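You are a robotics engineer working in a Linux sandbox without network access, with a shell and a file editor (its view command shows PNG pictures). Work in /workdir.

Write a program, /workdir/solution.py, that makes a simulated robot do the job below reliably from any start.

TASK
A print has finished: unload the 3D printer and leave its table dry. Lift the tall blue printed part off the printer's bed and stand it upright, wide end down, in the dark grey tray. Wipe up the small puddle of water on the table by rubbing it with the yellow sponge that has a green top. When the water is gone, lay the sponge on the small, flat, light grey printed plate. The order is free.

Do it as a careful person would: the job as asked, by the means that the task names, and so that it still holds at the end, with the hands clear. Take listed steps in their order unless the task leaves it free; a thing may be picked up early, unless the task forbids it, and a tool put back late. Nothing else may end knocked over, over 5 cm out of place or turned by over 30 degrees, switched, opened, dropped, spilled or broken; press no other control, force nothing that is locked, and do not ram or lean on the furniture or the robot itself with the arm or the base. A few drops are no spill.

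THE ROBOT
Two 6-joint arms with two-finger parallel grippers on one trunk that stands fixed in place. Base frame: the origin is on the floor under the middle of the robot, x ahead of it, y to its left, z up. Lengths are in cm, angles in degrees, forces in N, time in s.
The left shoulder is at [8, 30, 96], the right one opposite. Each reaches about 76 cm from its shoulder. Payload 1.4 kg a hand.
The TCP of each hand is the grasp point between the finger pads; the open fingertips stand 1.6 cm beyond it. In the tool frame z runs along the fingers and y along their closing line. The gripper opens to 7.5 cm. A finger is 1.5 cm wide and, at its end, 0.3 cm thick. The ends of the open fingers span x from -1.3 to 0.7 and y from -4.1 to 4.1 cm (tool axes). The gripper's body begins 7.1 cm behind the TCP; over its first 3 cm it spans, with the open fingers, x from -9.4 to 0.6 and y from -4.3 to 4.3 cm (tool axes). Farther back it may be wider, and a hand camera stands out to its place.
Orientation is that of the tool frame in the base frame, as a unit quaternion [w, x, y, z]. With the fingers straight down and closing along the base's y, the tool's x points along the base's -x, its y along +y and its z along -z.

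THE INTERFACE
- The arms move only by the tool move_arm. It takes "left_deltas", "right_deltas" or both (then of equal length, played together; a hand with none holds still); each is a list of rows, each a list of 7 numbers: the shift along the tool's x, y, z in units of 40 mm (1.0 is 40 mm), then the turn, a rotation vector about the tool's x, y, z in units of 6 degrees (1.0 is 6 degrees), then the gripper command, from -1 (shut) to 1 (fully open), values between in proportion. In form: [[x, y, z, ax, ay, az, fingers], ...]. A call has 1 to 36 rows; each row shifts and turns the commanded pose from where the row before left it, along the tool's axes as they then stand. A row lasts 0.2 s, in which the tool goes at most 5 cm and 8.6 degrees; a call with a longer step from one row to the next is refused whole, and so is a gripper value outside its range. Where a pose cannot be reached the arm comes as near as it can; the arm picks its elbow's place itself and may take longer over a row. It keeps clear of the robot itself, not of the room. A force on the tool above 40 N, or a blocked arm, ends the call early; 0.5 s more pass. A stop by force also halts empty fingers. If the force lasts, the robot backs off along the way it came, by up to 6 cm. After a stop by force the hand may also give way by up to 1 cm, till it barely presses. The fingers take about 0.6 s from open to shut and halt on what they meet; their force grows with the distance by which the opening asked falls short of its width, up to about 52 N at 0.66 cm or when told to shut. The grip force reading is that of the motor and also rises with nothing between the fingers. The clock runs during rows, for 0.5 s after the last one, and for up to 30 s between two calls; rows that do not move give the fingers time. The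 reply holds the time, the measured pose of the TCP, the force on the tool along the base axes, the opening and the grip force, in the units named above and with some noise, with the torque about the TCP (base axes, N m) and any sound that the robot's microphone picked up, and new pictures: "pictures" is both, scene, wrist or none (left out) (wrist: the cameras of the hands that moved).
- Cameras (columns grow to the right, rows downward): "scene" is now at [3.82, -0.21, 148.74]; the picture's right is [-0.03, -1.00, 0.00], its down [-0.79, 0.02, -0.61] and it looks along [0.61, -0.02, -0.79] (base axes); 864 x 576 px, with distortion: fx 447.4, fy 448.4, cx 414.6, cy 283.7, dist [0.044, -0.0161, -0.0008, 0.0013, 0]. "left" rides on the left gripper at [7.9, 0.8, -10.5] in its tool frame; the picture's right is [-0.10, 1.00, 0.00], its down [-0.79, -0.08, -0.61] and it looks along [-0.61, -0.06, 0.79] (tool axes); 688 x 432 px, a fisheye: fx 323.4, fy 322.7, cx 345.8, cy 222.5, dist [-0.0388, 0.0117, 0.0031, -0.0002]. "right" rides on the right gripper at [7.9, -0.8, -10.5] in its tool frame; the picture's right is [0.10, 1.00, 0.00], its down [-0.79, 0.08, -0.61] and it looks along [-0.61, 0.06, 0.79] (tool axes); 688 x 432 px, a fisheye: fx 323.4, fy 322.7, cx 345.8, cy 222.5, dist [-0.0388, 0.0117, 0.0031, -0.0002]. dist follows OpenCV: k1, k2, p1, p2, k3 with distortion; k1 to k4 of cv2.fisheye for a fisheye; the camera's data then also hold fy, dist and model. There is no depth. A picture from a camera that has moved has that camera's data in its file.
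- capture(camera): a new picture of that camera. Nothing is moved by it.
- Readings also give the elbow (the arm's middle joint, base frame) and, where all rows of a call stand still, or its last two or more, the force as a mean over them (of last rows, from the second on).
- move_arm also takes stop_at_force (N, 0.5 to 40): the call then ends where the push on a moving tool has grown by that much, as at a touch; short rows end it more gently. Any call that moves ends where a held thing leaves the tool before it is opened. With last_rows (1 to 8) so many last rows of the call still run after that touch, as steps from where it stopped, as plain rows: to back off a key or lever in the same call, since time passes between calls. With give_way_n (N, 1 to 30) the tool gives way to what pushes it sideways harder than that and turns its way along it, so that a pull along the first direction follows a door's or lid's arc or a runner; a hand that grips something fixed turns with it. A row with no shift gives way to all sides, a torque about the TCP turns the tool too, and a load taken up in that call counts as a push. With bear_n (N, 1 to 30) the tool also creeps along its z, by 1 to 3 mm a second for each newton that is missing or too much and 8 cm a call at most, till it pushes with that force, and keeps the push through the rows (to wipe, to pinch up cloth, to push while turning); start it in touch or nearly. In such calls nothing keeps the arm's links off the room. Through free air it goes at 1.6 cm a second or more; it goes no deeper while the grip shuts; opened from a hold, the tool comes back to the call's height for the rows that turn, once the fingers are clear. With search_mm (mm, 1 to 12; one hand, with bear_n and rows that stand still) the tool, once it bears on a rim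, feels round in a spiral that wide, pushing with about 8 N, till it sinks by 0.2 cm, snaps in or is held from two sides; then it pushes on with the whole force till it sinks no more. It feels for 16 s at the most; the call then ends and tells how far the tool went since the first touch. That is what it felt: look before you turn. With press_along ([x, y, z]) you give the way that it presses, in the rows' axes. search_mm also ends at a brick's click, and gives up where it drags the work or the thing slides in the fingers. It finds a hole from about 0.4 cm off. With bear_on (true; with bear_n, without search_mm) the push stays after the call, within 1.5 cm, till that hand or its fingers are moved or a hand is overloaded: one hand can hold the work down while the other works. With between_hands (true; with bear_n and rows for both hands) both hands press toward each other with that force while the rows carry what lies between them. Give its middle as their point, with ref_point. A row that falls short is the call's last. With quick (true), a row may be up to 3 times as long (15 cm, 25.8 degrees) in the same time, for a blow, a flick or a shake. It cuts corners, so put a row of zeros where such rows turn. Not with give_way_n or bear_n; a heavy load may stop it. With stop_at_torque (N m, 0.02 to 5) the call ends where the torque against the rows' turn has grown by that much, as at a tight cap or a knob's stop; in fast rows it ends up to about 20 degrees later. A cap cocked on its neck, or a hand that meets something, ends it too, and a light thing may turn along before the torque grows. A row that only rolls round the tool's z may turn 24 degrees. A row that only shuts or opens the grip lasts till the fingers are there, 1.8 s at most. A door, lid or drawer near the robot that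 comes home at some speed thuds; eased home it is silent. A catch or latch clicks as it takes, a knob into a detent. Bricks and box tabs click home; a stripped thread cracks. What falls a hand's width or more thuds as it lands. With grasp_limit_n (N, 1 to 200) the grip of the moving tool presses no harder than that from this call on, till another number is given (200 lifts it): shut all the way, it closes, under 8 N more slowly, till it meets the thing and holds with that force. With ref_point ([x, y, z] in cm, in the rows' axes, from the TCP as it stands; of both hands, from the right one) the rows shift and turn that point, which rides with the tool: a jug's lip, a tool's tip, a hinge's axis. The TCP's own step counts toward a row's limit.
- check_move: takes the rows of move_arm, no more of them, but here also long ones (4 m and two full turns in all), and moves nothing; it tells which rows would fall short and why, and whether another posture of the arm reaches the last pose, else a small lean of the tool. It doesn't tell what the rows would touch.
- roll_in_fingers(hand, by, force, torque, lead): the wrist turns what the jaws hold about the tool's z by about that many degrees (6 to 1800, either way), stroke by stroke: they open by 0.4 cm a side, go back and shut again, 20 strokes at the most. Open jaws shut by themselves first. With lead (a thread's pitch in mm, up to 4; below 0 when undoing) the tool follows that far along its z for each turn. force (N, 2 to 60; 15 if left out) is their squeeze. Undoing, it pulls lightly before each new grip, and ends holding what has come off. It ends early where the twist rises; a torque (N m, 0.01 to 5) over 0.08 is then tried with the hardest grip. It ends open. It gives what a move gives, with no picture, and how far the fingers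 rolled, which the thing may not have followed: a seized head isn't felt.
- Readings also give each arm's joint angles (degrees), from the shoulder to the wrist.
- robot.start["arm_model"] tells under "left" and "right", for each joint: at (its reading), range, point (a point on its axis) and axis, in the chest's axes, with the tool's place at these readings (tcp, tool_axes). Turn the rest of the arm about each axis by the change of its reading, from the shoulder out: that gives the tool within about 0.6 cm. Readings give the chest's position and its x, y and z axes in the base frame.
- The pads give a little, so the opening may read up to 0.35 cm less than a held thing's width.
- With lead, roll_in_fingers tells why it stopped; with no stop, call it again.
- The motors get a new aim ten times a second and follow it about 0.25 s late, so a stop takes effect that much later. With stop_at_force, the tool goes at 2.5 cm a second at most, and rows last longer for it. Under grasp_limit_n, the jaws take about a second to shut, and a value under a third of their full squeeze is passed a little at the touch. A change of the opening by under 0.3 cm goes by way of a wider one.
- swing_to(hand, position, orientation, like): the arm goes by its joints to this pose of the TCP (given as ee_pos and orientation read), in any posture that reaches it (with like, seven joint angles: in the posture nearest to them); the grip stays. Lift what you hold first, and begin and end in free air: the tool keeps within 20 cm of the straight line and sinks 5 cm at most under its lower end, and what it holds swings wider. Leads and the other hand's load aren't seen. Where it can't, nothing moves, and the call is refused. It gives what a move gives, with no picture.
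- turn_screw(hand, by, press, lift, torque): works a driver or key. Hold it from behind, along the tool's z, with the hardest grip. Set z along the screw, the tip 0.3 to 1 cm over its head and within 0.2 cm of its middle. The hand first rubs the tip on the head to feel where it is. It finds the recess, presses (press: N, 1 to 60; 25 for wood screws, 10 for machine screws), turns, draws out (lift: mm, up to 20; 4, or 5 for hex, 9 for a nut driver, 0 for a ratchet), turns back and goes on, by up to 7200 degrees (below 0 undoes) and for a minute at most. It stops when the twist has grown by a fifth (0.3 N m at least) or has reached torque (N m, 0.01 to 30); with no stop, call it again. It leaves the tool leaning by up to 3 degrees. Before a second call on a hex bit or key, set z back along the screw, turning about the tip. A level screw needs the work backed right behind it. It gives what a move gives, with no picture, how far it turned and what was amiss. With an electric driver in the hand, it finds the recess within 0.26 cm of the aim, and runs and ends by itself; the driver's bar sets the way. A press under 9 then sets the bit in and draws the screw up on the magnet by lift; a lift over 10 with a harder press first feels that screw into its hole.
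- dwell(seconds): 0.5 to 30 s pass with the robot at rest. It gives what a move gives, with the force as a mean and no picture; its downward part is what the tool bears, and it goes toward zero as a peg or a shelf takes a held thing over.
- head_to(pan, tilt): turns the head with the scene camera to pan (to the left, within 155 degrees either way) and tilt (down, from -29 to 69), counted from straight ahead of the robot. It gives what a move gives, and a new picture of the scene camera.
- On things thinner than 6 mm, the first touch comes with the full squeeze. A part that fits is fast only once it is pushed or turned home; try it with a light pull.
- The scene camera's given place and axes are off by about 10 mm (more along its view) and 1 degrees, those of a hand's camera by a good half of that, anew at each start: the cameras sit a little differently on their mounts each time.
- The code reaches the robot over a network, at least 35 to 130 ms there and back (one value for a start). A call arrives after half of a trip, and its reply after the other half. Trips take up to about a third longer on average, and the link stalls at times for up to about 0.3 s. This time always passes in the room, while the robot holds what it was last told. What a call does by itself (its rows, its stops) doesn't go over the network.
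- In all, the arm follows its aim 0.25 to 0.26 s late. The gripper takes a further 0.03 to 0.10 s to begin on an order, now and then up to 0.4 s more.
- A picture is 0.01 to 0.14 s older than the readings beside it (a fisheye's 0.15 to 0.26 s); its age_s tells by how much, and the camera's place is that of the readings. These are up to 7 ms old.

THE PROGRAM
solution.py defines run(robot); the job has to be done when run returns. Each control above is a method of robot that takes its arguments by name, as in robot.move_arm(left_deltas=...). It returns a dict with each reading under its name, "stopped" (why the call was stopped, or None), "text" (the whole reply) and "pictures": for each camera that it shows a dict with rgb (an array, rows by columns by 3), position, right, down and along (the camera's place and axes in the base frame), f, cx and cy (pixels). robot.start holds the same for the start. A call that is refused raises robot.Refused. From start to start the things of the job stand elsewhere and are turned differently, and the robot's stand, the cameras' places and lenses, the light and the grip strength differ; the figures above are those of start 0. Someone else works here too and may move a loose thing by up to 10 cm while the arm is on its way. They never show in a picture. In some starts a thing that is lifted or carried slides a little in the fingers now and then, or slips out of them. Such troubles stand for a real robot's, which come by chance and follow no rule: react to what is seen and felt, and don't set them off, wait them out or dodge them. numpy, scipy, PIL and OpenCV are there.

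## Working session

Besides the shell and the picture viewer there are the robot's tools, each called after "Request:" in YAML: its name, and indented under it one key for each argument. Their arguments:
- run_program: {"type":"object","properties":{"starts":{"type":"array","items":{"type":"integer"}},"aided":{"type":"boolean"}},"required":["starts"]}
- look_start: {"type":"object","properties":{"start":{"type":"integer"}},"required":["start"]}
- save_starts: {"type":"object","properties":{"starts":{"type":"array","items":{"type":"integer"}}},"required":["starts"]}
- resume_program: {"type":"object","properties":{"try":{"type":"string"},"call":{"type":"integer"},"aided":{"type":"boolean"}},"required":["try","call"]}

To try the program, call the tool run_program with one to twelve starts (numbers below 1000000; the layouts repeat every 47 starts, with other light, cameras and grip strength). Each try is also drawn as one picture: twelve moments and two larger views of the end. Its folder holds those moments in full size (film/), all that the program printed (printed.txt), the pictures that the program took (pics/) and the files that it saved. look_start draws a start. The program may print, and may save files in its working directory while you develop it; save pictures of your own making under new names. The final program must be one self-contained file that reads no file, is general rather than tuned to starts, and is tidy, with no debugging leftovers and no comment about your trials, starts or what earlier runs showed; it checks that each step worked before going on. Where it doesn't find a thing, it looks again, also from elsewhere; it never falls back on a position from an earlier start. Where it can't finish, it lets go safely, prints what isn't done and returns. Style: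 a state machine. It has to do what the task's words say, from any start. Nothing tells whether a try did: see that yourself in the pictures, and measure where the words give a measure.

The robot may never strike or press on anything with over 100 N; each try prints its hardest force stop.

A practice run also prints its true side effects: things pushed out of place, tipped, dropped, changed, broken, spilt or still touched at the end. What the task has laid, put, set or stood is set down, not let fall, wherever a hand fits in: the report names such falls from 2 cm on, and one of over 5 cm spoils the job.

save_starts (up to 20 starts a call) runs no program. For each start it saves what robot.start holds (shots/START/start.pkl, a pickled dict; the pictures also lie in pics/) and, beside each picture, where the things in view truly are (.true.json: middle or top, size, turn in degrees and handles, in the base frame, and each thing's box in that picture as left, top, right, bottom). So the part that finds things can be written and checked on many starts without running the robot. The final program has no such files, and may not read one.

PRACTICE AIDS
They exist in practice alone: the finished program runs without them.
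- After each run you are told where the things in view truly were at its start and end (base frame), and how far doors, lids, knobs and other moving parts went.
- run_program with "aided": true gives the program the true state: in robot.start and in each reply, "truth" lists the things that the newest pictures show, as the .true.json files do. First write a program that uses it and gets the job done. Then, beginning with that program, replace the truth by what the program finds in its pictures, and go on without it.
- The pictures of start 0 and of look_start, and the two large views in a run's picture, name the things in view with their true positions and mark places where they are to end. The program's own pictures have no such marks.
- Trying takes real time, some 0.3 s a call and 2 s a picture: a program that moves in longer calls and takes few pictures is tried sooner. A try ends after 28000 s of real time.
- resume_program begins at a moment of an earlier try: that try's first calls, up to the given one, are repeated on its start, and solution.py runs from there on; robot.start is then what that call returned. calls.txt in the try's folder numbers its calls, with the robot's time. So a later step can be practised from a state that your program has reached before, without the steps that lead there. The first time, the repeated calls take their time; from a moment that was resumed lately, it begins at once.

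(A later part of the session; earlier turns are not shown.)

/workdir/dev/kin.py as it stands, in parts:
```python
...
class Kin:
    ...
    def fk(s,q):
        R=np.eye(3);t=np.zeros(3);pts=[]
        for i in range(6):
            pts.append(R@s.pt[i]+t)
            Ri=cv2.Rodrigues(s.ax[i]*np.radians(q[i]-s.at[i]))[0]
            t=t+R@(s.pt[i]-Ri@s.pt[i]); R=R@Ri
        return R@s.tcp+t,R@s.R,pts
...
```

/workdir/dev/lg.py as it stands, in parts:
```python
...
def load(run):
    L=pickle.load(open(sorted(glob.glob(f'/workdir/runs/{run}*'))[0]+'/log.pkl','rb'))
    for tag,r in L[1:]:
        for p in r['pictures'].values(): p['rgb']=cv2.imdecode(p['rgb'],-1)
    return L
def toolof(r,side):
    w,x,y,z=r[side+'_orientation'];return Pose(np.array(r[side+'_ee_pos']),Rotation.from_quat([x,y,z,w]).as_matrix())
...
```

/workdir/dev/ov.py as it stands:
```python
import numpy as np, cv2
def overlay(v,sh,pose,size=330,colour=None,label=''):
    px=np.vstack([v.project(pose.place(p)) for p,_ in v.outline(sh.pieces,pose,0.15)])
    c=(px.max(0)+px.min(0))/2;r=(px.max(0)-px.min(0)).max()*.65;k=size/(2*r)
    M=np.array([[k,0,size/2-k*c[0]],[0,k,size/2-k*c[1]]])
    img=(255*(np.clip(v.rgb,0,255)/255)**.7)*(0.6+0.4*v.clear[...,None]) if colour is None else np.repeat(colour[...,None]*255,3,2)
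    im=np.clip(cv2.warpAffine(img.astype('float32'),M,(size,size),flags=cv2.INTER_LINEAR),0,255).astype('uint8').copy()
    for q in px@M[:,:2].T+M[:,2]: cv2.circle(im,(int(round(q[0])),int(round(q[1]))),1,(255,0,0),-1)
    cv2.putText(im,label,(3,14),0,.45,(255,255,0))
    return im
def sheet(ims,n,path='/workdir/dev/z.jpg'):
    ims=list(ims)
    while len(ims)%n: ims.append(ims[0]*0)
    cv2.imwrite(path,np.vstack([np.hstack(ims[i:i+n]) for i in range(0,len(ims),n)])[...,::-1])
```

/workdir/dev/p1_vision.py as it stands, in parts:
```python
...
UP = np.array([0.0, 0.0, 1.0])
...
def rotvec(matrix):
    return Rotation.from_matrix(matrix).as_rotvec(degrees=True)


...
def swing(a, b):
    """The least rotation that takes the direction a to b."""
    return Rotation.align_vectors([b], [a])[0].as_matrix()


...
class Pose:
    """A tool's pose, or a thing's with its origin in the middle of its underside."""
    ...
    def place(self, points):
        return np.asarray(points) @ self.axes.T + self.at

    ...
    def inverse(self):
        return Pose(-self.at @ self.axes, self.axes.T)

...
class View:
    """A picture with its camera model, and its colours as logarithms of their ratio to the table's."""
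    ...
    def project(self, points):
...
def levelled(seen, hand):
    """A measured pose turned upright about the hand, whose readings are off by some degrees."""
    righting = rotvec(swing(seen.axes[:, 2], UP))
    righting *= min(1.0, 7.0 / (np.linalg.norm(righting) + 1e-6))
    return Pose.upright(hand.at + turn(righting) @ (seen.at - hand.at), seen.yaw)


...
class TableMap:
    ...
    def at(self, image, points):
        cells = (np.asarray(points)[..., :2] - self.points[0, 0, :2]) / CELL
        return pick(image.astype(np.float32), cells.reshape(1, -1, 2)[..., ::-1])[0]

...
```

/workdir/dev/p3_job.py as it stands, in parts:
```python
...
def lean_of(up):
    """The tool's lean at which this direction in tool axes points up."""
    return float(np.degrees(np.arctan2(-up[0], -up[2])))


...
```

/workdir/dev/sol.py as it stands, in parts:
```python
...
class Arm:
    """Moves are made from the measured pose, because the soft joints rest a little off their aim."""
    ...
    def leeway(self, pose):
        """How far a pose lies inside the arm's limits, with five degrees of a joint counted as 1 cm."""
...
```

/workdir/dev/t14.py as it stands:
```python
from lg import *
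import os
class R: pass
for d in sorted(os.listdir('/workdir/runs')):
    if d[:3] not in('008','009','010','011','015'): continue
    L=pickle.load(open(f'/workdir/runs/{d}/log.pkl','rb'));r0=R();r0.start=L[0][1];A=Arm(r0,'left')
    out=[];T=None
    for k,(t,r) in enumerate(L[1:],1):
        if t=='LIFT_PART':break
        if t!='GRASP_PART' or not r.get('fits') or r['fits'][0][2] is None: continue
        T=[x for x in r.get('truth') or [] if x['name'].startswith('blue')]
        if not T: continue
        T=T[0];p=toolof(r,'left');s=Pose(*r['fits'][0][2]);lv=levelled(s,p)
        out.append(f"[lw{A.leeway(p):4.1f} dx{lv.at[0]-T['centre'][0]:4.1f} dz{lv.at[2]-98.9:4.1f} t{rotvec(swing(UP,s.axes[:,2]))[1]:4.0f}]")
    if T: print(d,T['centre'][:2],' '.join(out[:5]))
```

```bash
cd /workdir/dev; sed -i "s/('008','009','010','011')/('008','009','010','011','015')/" t14.py; python3 t14.py
```

```text
008_start2 [76.0, 33.9] [lw11.4 dx 0.2 dz-0.0 t   0] [lw 7.8 dx 0.1 dz-0.3 t  -1] [lw 1.1 dx 0.0 dz-0.2 t   1]
008_start3 [81.0, 23.9] [lw 9.3 dx 0.2 dz-0.9 t  -1] [lw 8.2 dx 0.2 dz-0.4 t   1] [lw 0.7 dx 0.2 dz-0.4 t   2]
008_start4 [81.0, 23.9] [lw 8.0 dx 1.7 dz-2.9 t   3] [lw 8.2 dx 2.0 dz-2.2 t   6] [lw 8.1 dx 1.7 dz-3.0 t   3] [lw 8.3 dx 1.9 dz-2.2 t   6] [lw 8.1 dx 1.7 dz-3.0 t   3]
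008_start5 [76.0, 33.9] [lw15.2 dx 1.6 dz-0.4 t   4] [lw 7.9 dx 0.9 dz-1.2 t   1] [lw 0.9 dx 0.8 dz-1.2 t   2]
008_start6 [81.0, 28.9] [lw 8.0 dx 0.5 dz 0.8 t   4] [lw 8.1 dx 0.2 dz-0.2 t   1] [lw 0.9 dx 0.1 dz-0.3 t   1]
008_start7 [76.0, 23.9] [lw15.3 dx 1.3 dz-0.7 t   3] [lw 7.9 dx 1.0 dz-1.3 t   1] [lw 0.9 dx 0.9 dz-1.2 t   2]
008_start8 [76.0, 23.9] [lw10.4 dx 0.1 dz-0.6 t  -2] [lw 7.8 dx 0.1 dz-0.5 t  -3] [lw 0.7 dx 0.3 dz-0.1 t   1]
008_start9 [81.0, 23.9] [lw11.4 dx 0.3 dz-0.4 t  -3] [lw 8.1 dx-0.1 dz 0.4 t   1] [lw 0.9 dx-0.2 dz 0.3 t   1]
009_start10 [81.0, 28.9] [lw11.3 dx 0.2 dz 0.2 t  -3] [lw12.9 dx-0.1 dz 0.2 t  -3] [lw 8.2 dx-0.5 dz 0.5 t  -2] [lw 0.5 dx-0.3 dz 0.4 t  -1]
009_start12 [81.0, 28.9] [lw12.6 dx 0.4 dz 0.9 t  -3] [lw 8.3 dx-0.6 dz 1.1 t  -1] [lw 0.6 dx-0.4 dz 0.8 t  -2]
009_start13 [76.0, 23.9] [lw13.3 dx 0.1 dz 1.8 t  -1] [lw 7.6 dx-0.6 dz 0.7 t  -4] [lw 0.7 dx-0.2 dz 1.2 t  -2]
009_start14 [81.0, 28.9] [lw13.3 dx 0.4 dz-1.2 t  -1] [lw 8.3 dx 0.4 dz-0.3 t   1] [lw 0.7 dx 0.4 dz-0.3 t   1]
009_start3 [81.0, 23.9] [lw12.5 dx 0.5 dz-0.8 t  -1] [lw 8.2 dx 0.3 dz-0.2 t   1] [lw 0.8 dx 0.2 dz-0.4 t   1]
009_start4 [81.0, 23.9] [lw12.6 dx 1.3 dz-3.1 t   2] [lw 8.3 dx 2.0 dz-2.1 t   6] [lw12.5 dx 1.3 dz-3.0 t   3] [lw 8.2 dx 2.0 dz-2.0 t   6] [lw12.7 dx 1.4 dz-2.6 t   4]
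009_start8 [76.0, 23.9] [lw12.4 dx 0.2 dz-1.0 t  -4] [lw 7.5 dx-0.0 dz-0.7 t  -4] [lw 0.5 dx 0.3 dz-0.1 t   1]
009_start9 [81.0, 23.9] [lw12.2 dx 0.7 dz 0.0 t  -2] [lw 8.1 dx-0.1 dz 0.5 t   1] [lw 0.7 dx-0.2 dz 0.5 t   0]
010_start15 [76.0, 23.9] [lw14.7 dx 0.1 dz 1.3 t  -2] [lw 7.7 dx-0.4 dz 1.1 t  -2] [lw 0.6 dx-0.3 dz 1.1 t  -2]
010_start16 [81.0, 28.9] [lw12.1 dx 0.1 dz 0.1 t  -1] [lw 8.0 dx-0.2 dz 0.3 t   0] [lw 0.6 dx-0.3 dz 0.2 t   0] [lw 0.7 dx-0.2 dz 0.2 t   0]
010_start17 [81.0, 28.9] [lw12.4 dx 0.8 dz-0.7 t   1] [lw 8.1 dx 0.6 dz-0.7 t   1] [lw 0.6 dx 0.4 dz-0.6 t   1]
010_start19 [81.0, 28.9] [lw12.6 dx-0.2 dz-0.1 t  -4] [lw 7.8 dx-0.4 dz 0.7 t  -2] [lw 0.7 dx-0.3 dz 1.0 t  -2]
010_start20 [81.0, 28.9] [lw12.4 dx 1.6 dz-2.2 t   2] [lw 8.1 dx 1.7 dz-1.8 t   4] [lw 0.6 dx 1.8 dz-1.8 t   4]
010_start21 [76.0, 33.9] [lw15.2 dx 0.2 dz 1.4 t  -0] [lw 7.6 dx-0.4 dz 1.0 t  -1] [lw 0.6 dx-0.3 dz 0.9 t  -1]
010_start22 [76.0, 18.9] [lw12.6 dx 2.3 dz-3.4 t   5] [lw 7.9 dx 2.0 dz-3.1 t   6] [lw 0.8 dx 2.9 dz-2.6 t   7] [lw 0.7 dx 3.3 dz-2.6 t   7]
010_start23 [76.0, 18.9] [lw14.9 dx 0.2 dz-0.5 t  -3] [lw 7.8 dx-0.2 dz-0.2 t  -3] [lw 0.8 dx-0.0 dz 0.1 t   0]
010_start24 [81.0, 23.9] [lw14.1 dx-0.2 dz 2.5 t  -4] [lw 8.1 dx-1.4 dz 2.1 t  -4] [lw 0.7 dx-0.6 dz 2.5 t  -4] [lw 0.6 dx-0.5 dz 2.4 t  -4]
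010_start25 [76.0, 33.9] [lw14.9 dx 0.0 dz 0.9 t  -4] [lw 7.5 dx-0.3 dz 1.1 t  -2] [lw 0.6 dx-0.2 dz 1.2 t  -1]
010_start26 [81.0, 23.9] [lw12.3 dx 0.1 dz-0.8 t  -1] [lw 8.3 dx 0.2 dz-0.2 t   1] [lw 0.7 dx 0.1 dz-0.4 t   1] [lw 0.7 dx 0.1 dz-0.3 t   1]
010_start4 [81.0, 23.9] [lw12.6 dx 1.5 dz-2.7 t   3] [lw 8.4 dx 2.0 dz-2.2 t   6] [lw12.7 dx 1.5 dz-2.5 t   4] [lw 8.4 dx 1.8 dz-2.2 t   6] [lw12.6 dx 1.5 dz-2.5 t   4]
011_start15 [76.0, 23.9] [lw16.3 dx 0.1 dz 1.6 t  -1] [lw 9.9 dx-0.7 dz 1.0 t  -2] [lw 2.7 dx-0.5 dz 0.9 t  -2]
011_start16 [81.0, 28.9] [lw12.2 dx 0.0 dz 0.1 t  -1] [lw 8.0 dx-0.2 dz 0.2 t   0] [lw 0.6 dx-0.2 dz 0.1 t   0] [lw 0.6 dx-0.3 dz 0.2 t  -0]
011_start20 [81.0, 28.9] [lw12.5 dx 1.6 dz-2.3 t   2] [lw 8.4 dx 1.7 dz-1.8 t   4] [lw 0.7 dx 1.8 dz-1.8 t   4]
011_start25 [76.0, 33.9] [lw12.0 dx 0.1 dz 1.2 t  -3] [lw 9.8 dx-0.6 dz 1.1 t  -2] [lw 2.8 dx-0.5 dz 1.0 t  -2]
011_start27 [76.0, 33.9] [lw16.6 dx 0.4 dz-0.8 t  -3] [lw10.0 dx 0.1 dz 0.0 t  -1] [lw 2.6 dx-0.2 dz-0.1 t   0]
011_start28 [76.0, 33.9] [lw12.3 dx 0.5 dz 2.0 t  -0] [lw 9.9 dx-0.7 dz 0.9 t  -4] [lw 2.6 dx-0.5 dz 0.9 t  -5]
011_start29 [76.0, 28.9] [lw13.6 dx 1.8 dz-2.2 t   5] [lw 9.6 dx 1.4 dz-2.5 t   5] [lw 2.5 dx 1.8 dz-2.1 t   5] [lw 2.5 dx 1.6 dz-2.2 t   4]
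011_start30 [76.0, 28.9] [lw12.2 dx 0.1 dz 0.0 t   1] [lw 9.9 dx 0.1 dz-0.1 t   0] [lw 2.7 dx 0.0 dz-0.1 t   2]
011_start4 [81.0, 23.9] [lw12.6 dx 1.4 dz-2.9 t   3] [lw 8.2 dx 2.1 dz-2.1 t   6] [lw 0.5 dx 2.9 dz-2.1 t   5] [lw12.8 dx 1.5 dz-2.7 t   3] [lw 8.2 dx 2.1 dz-2.1 t   6]
011_start9 [81.0, 23.9] [lw12.3 dx-0.1 dz-0.1 t  -1] [lw 8.1 dx-0.1 dz 0.5 t   1] [lw 0.7 dx-0.2 dz 0.4 t   0]
015_start20 [81.0, 28.9] [lw 0.6 dx 2.0 dz-1.8 t   4]
015_start22 [76.0, 18.9] [lw 2.3 dx 2.8 dz-2.9 t   7]
015_start31 [76.0, 23.9] [lw 3.0 dx-0.5 dz 0.7 t  -1]
015_start32 [76.0, 33.9] [lw 2.6 dx-0.2 dz-0.1 t  -0]
015_start33 [76.0, 43.9] [lw 2.4 dx 0.2 dz-0.5 t  -1]
015_start34 [76.0, 33.9] [lw 2.5 dx 0.7 dz-1.2 t   3]
015_start35 [76.0, 33.9] [lw 2.7 dx 0.0 dz 0.0 t   0]
015_start4 [81.3, 23.9] [lw 0.5 dx 2.9 dz-2.1 t   5] [lw 0.4 dx 3.3 dz-2.0 t   5] [lw 0.4 dx 3.1 dz-2.0 t   5] [lw 0.1 dx 4.4 dz-1.8 t   5] [lw 0.1 dx 4.4 dz-1.8 t   5]
```

```bash
cd /workdir/dev; cat kin.py; cat > t17.py <<'E'
from lg import *
class R: pass
for run in sys.argv[1:]:
    L=load(run);r0=R();r0.start=L[0][1];A=Arm(r0,'left');print(run)
    for k,(t,r) in enumerate(L[1:],1):
        if t=='LIFT_PART' or k>70:break
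        if t not in('GRASP_PART','APPROACH_PART') or not r.get('fits') or r['fits'][0][2] is None: continue
        T=[x for x in r.get('truth') or [] if x['name'].startswith('blue')]
        if not T: continue
        T=T[0];p=toolof(r,'left');s=Pose(*r['fits'][0][2]);lv=levelled(s,p)
        print(k,p.at,f"lean {lean_of(p.axes[2]):.0f}",r['left_joint angles'],r['left_elbow'],f"lw{A.leeway(p):4.1f} dx{lv.at[0]-T['centre'][0]:4.1f} dz{lv.at[2]-98.9:4.1f} t{rotvec(swing(UP,s.axes[:,2]))[1]:4.1f}",r['left_wrist_force'])
print(L[0][1]['arm_model']['left'])
E
python3 t17.py 015_start4 015_start22 015_start20 010_start24
```

```text
import numpy as np, pickle, json, cv2
from scipy.spatial.transform import Rotation as Rot
from scipy.optimize import least_squares
class Kin:
    def __init__(s,start,side):
        m=start['arm_model'][side]
        k=[i for i,a in enumerate(m['axis']) if np.linalg.norm(a)>0.5]
        s.k=k
        s.at=np.array(m['at'])[k]; s.rng=np.array(m['range'])[k]
        s.pt=np.array(m['point'])[k]+np.array(start['chest position']); s.ax=np.array(m['axis'])[k]
        s.ax/=np.linalg.norm(s.ax,axis=1)[:,None]
        s.tcp=np.array(m['tcp'])+np.array(start['chest position']); s.R=Rot.from_matrix(np.array(m['tool_axes']).T).as_matrix()
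    def fk(s,q):
        R=np.eye(3);t=np.zeros(3);pts=[]
        for i in range(6):
            pts.append(R@s.pt[i]+t)
            Ri=cv2.Rodrigues(s.ax[i]*np.radians(q[i]-s.at[i]))[0]
            t=t+R@(s.pt[i]-Ri@s.pt[i]); R=R@Ri
        return R@s.tcp+t,R@s.R,pts
    def ik(s,p,R,q0=None):
        def f(q):
            a,B,_=s.fk(q)
            return np.r_[a-p,20*cv2.Rodrigues(B@R.T)[0].ravel()]
        lo=s.rng[:,0].copy();lo[2]=14
        r=least_squares(f,np.clip(s.at if q0 is None else q0,lo+.1,s.rng[:,1]-.1),bounds=(lo,s.rng[:,1]),max_nfev=60)
        return r.x,np.linalg.norm(r.fun)
def tool(heading,lean):
    """lean 0 = fingers down; 90 = level"""
    return Rot.from_euler('ZY',[heading,-lean],degrees=True).as_matrix()@np.diag([-1.,1,-1])
def truth(i):
    T={}
    for c in ['left','right','scene']:
        for t in json.load(open(f'/workdir/shots/{i}/pics/000_{c}.true.json'))['things']: T[t['name']]=t
    return T
def start(i): return pickle.load(open(f'/workdir/shots/{i}/start.pkl','rb'))
015_start4
13 [ 64.09  24.7  109.8 ] lean 87 [5.3, 17.6, 0.0, 99.7, -24.7, 90.1, -0.1] [16.0, 29.1, 121.2] lw12.6 dx 1.6 dz-2.5 t 3.8 [-4.6, 0.7, -0.1]
17 [ 73.8   24.57 107.65] lean 99 [4.7, 41.8, 0.0, 79.7, -40.9, 90.3, 0.0] [25.49, 28.41, 115.71] lw 8.3 dx 2.0 dz-2.1 t 5.7 [1.1, 0.2, 1.5]
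26 [ 81.87  23.7  108.91] lean 104 [4.8, 68.6, 0.0, 31.2, -23.8, 90.0, 0.0] [32.51, 27.79, 105.61] lw 0.5 dx 2.9 dz-2.1 t 5.2 [-4.2, 0.4, -1.2]
48 [ 64.29  24.77 109.41] lean 87 [5.0, 18.2, 0.0, 99.5, -24.8, 89.8, 0.1] [16.22, 29.1, 121.11] lw12.6 dx 1.5 dz-2.8 t 3.2 [-4.6, 0.3, -1.0]
52 [ 73.95  24.46 107.54] lean 100 [4.7, 42.4, 0.0, 79.7, -42.5, 90.2, -0.1] [25.71, 28.38, 115.52] lw 8.3 dx 2.0 dz-2.1 t 5.6 [0.0, -1.0, 2.3]
61 [ 82.34  23.83 108.46] lean 108 [4.6, 72.7, 0.0, 28.4, -29.6, 90.1, 0.1] [33.1, 27.8, 103.79] lw 0.4 dx 3.3 dz-2.0 t 4.7 [-4.2, -0.2, -0.2]
015_start22
13 [ 61.17  21.29 109.61] lean 88 [9.1, 12.5, 0.0, 106.7, -26.8, 90.4, 0.2] [13.61, 28.8, 121.8] lw12.2 dx 2.3 dz-3.4 t 4.4 [-4.1, 1.9, -0.7]
17 [ 70.55  19.87 106.96] lean 92 [8.9, 34.6, 0.0, 85.4, -31.5, 90.0, -0.2] [22.81, 27.43, 117.7] lw 9.7 dx 2.4 dz-3.1 t 6.6 [-0.4, -0.3, 1.7]
19 [ 78.09  18.88 106.93] lean 90 [8.7, 55.1, 0.0, 48.3, -13.7, 89.9, -0.2] [29.39, 26.39, 111.11] lw 2.3 dx 2.8 dz-2.9 t 6.7 [-1.2, -1.0, 1.3]
015_start20
16 [ 63.44  29.3  109.97] lean 88 [0.7, 15.7, 0.0, 102.0, -25.5, 90.0, -0.6] [15.1, 29.9, 121.4] lw12.5 dx 1.6 dz-2.2 t 2.1 [-4.7, -0.2, 0.3]
18 [ 74.19  28.81 108.23] lean 100 [1.0, 41.9, 0.0, 78.7, -40.6, 90.1, 0.1] [25.59, 29.71, 115.69] lw 8.0 dx 1.7 dz-1.9 t 3.6 [-5.9, 0.2, 0.0]
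27 [ 82.04  28.76 108.54] lean 102 [1.0, 67.9, 0.0, 31.8, -22.1, 90.0, -0.2] [32.5, 29.58, 105.92] lw 0.6 dx 2.0 dz-1.8 t 3.6 [3.8, 0.6, -1.1]
010_start24
16 [ 60.07  25.88 109.96] lean 83 [4.3, 9.1, 0.0, 105.3, -17.1, 89.5, -0.5] [12.2, 29.49, 122.11] lw14.1 dx-0.2 dz 2.5 t-3.6 [-4.2, 0.8, -0.5]
18 [ 71.96  24.65 114.02] lean 101 [4.6, 34.3, 0.0, 79.0, -34.6, 89.8, 0.2] [22.81, 28.59, 117.8] lw 8.1 dx-1.4 dz 2.1 t-4.0 [-5.7, 0.1, -0.7]
23 [ 79.46  23.58 112.6 ] lean 96 [5.0, 59.1, 0.0, 33.5, -8.5, 90.0, 0.0] [30.49, 27.91, 109.58] lw 0.7 dx-0.6 dz 2.5 t-4.1 [3.1, -0.4, -1.4]
26 [ 80.21  22.87 112.39] lean 99 [5.5, 62.2, 0.0, 31.2, -12.5, 90.0, -0.1] [31.21, 27.6, 108.28] lw 0.6 dx-0.5 dz 2.4 t-4.0 [2.0, 0.7, 1.1]
{'at': [-0.3, 7.82, 0.0, 118.19, 53.25, 89.53, -0.31], 'range': [[-148.0, 173.0], [-88.0, 118.0], [0.0, 0.0], [2.0, 175.0], [-88.0, 88.0], [2.0, 178.0], [-118.0, 118.0]], 'point': [[6.0, 30.0, -4.09], [8.0, 30.01, 0.0], [8.0, 30.01, 0.0], [11.59, 30.03, 26.15], [34.94, 30.15, 16.6], [38.98, 30.17, 9.26], [35.08, 30.13, 5.67]], 'axis': [[0.0, 0.0, -1.0], [-0.0053, 1.0, 0.0], [0.0, 0.0, 0.0], [-0.0053, 1.0, 0.0], [-0.0053, 1.0, 0.0], [0.9999, 0.0053, 0.0129], [-0.013, 0.0081, 0.9999]], 'slides': [False, False, False, False, False, False, False], 'tcp': [30.85, 30.02, -7.48], 'tool_axes': [[-0.9999, 0.0001, -0.013], [0.0002, 1.0, -0.0081], [0.013, -0.0081, -0.9999]]}
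```

```bash
cd /workdir/dev; cat > t18.py <<'E'
from lg import *
from kin import Kin
import os
class R: pass
for run in sys.argv[1:]:
    L=load(run);K=Kin(L[0][1],'left');D=[]
    for k,(t,r) in enumerate(L[1:],1):
        if t=='LIFT_PART':break
        if t not in('GRASP_PART','APPROACH_PART') or not r.get('fits') or r['fits'][0][2] is None: continue
        T=[x for x in r.get('truth') or [] if x['name'].startswith('blue')]
        if not T: continue
        T=T[0];p=toolof(r,'left');s=Pose(*r['fits'][0][2])
        q=np.array(r['left_joint angles'])[K.k]
        D.append((q,p,p.inverse()@s,np.array([*T['centre'][:2],98.9])))
    def res(x,show=0):
        o=[]
        for q,p,rel,T in D:
            a0,R0,_=K.fk(q);a,R1,_=K.fk(q+[0,x[0],x[1],x[2],0,0])
            tr=Pose(a,R1)@Pose(a0,R0).inverse()@p
            s=tr@rel;g=s.place([0,0,11])
            o.append([g[0]-T[0],g[2]-T[2]-11,rotvec(swing(UP,s.axes[:,2]))[1]/3])
        if show: print(np.array(o))
        return np.r_[np.ravel(o),x/30]
    x=least_squares(res,np.zeros(3)).x;print(run,x);res(x,1)
E
python3 t18.py 015_start4 015_start22 015_start20 010_start24 011_start29
```

```text
015_start4 [ -4.35   8.89 -10.5 ]
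[[-0.35 -0.67 -0.73]
 [-0.32 -0.1  -0.08]
 [ 1.87  0.34 -0.25]
 [-0.46 -0.66 -0.93]
 [-0.32 -0.1  -0.11]
 [ 2.17  0.42 -0.4 ]
 [-0.45 -0.69 -0.83]
 [-0.3  -0.08 -0.13]
 [ 1.98  0.46 -0.25]
 [ 3.44  0.69 -0.33]
 [ 3.46  0.67 -0.25]
 [ 3.42  0.77 -0.39]
 [-0.56 -0.68 -0.8 ]
 [-0.33 -0.09 -0.12]
 [ 1.99  0.59 -0.37]
 [-0.58 -0.71 -0.78]
 [-0.42 -0.16  0.01]
 [ 1.81  0.4  -0.31]
 [ 3.43  0.48 -0.08]
 [ 4.08  1.92 -0.91]
 [-0.48 -0.68 -0.79]
 [-0.3  -0.11 -0.03]]
015_start22 [-6.12  8.88 -9.31]
[[-0.22 -0.78 -0.7 ]
 [-0.11 -0.03  0.06]
 [ 1.38  0.86  0.09]]
015_start20 [-3.89  5.78 -5.52]
[[-0.05 -0.55 -0.5 ]
 [-0.    0.04 -0.02]
 [ 1.17  0.58 -0.01]]
010_start24 [ 2.39 -2.63  4.3 ]
[[ 0.31  0.44  0.15]
 [-0.53 -0.22  0.02]
 [-0.29 -0.09 -0.01]
 [-0.16 -0.21  0.02]]
011_start29 [-5.01  7.99 -8.27]
[[-0.04 -0.78  0.  ]
 [-0.33 -0.17 -0.12]
 [ 0.87  0.6  -0.07]
 [ 0.66  0.44 -0.35]]
```

```bash
cd /workdir/dev; python3 lg.py 0.9 015_start4:17,26 015_start22:19 015_start20:27; ls ../runs/015_start4 ../runs/015_start4/film
```

```text
../runs/015_start4:
calls.txt
film
film.png
log.pkl
pics
printed.txt
solution.py
trace.txt

../runs/015_start4/film:
00_0s.png
01_32s.png
02_54s.png
03_85s.png
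04_126s.png
05_149s.png
06_205s.png
07_251s.png
08_334s.png
09_413s.png
10_454s.png
11_481s.png
```

View /workdir/dev/z.jpg

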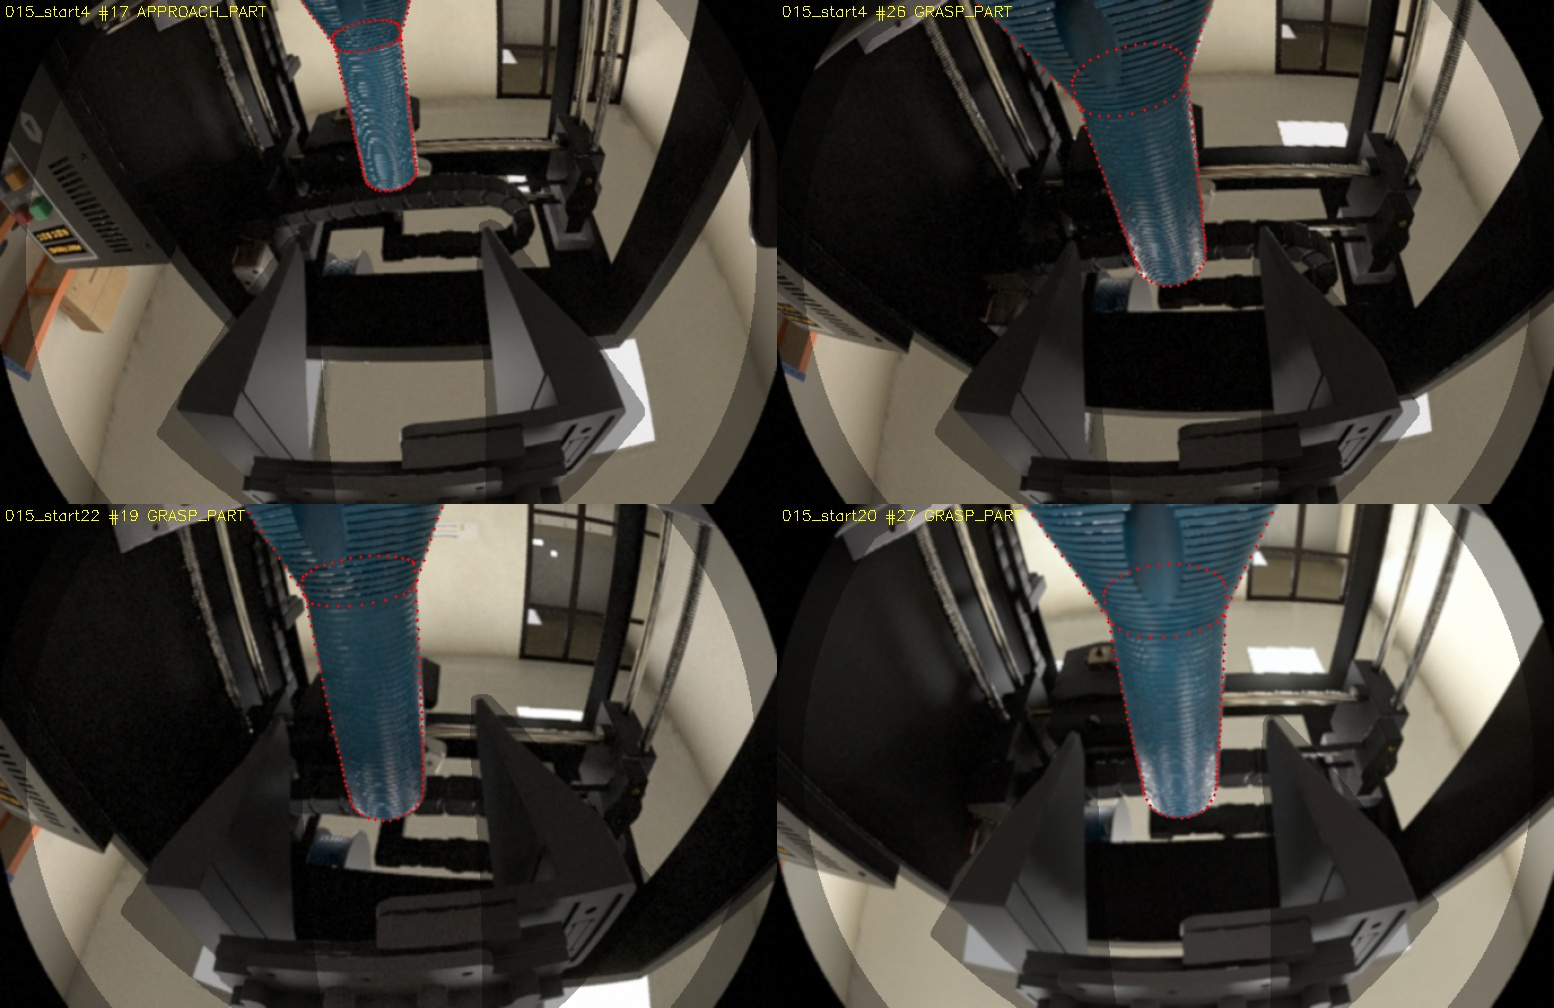

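```bash
cd /workdir/dev; python3 -c "
import cv2,numpy as np
ims=[cv2.imread('../runs/015_start4/film/'+n) for n in ('01_32s.png','02_54s.png')]
print(ims[0].shape)
cv2.imwrite('z.jpg',np.hstack(ims))"
```

```text
(400, 640, 3)
```

View /workdir/dev/z.jpg

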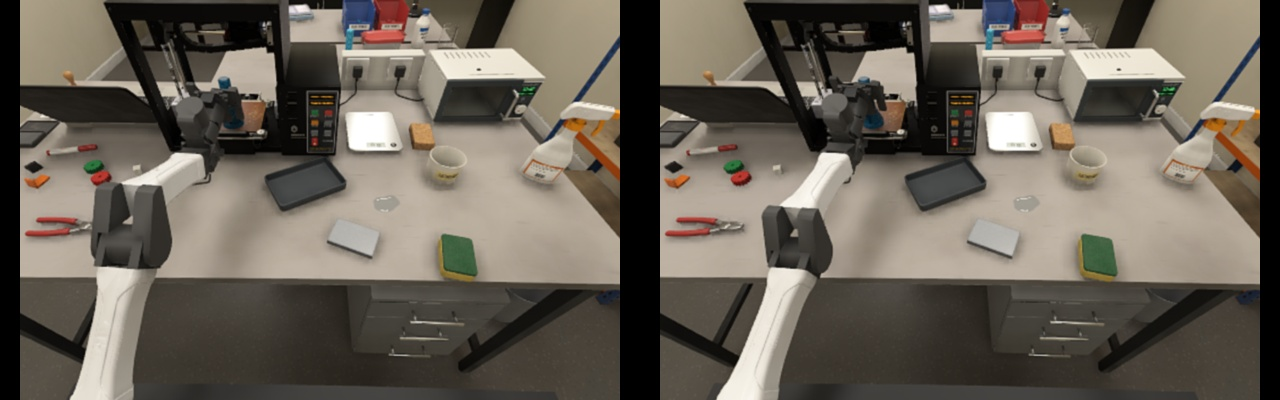

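```bash
cd /workdir/dev; head -45 ../runs/015_start4/calls.txt | cut -c1-150 | sed -n '15,42p'; cat > t19.py <<'E'
from lg import *
from kin import Kin
L=load('015_start4');v=View(L[10][1]['pictures']['scene']);K=Kin(L[0][1],'left')
ims=[]
for n,ks in (('01_32s.png',(17,19)),('02_54s.png',(35,36))):
    im=cv2.imread('../runs/015_start4/film/'+n)[:,20:620];im=cv2.resize(im,(864,576))
    for k,c in zip(ks,((0,0,255),(0,255,0))):
        r=L[k][1];a,R,pts=K.fk(np.array(r['left_joint angles'])[K.k])
        P=v.project(np.array([pts[1],pts[2],pts[3],pts[5],a])).astype(int)
        cv2.polylines(im,[P],False,c,1)
        for p in P: cv2.circle(im,tuple(map(int,p)),3,c,-1)
    ims.append(cv2.resize(im[50:576,60:420],None,fx=1.8,fy=1.8))
cv2.imwrite('z.jpg',np.hstack(ims))
E
python3 t19.py
```

```text
15 25.4 s move_arm
16 26.1 s move_arm
17 27.0 s move_arm
18 29.9 s move_arm
19 31.7 s move_arm
20 32.9 s move_arm
21 34.7 s move_arm
22 35.7 s move_arm
23 37.5 s move_arm
24 38.5 s move_arm
25 40.2 s move_arm
26 41.0 s move_arm
27 42.5 s move_arm
28 44.3 s move_arm
29 45.5 s move_arm
30 47.3 s move_arm
31 48.4 s move_arm
32 50.2 s move_arm
33 51.2 s move_arm
34 53.0 s move_arm
35 53.8 s move_arm
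36 55.4 s move_arm
37 57.7 s move_arm
38 59.6 s move_arm
39 61.0 s move_arm
40 63.5 s move_arm
41 64.9 s move_arm
42 66.9 s move_arm
```

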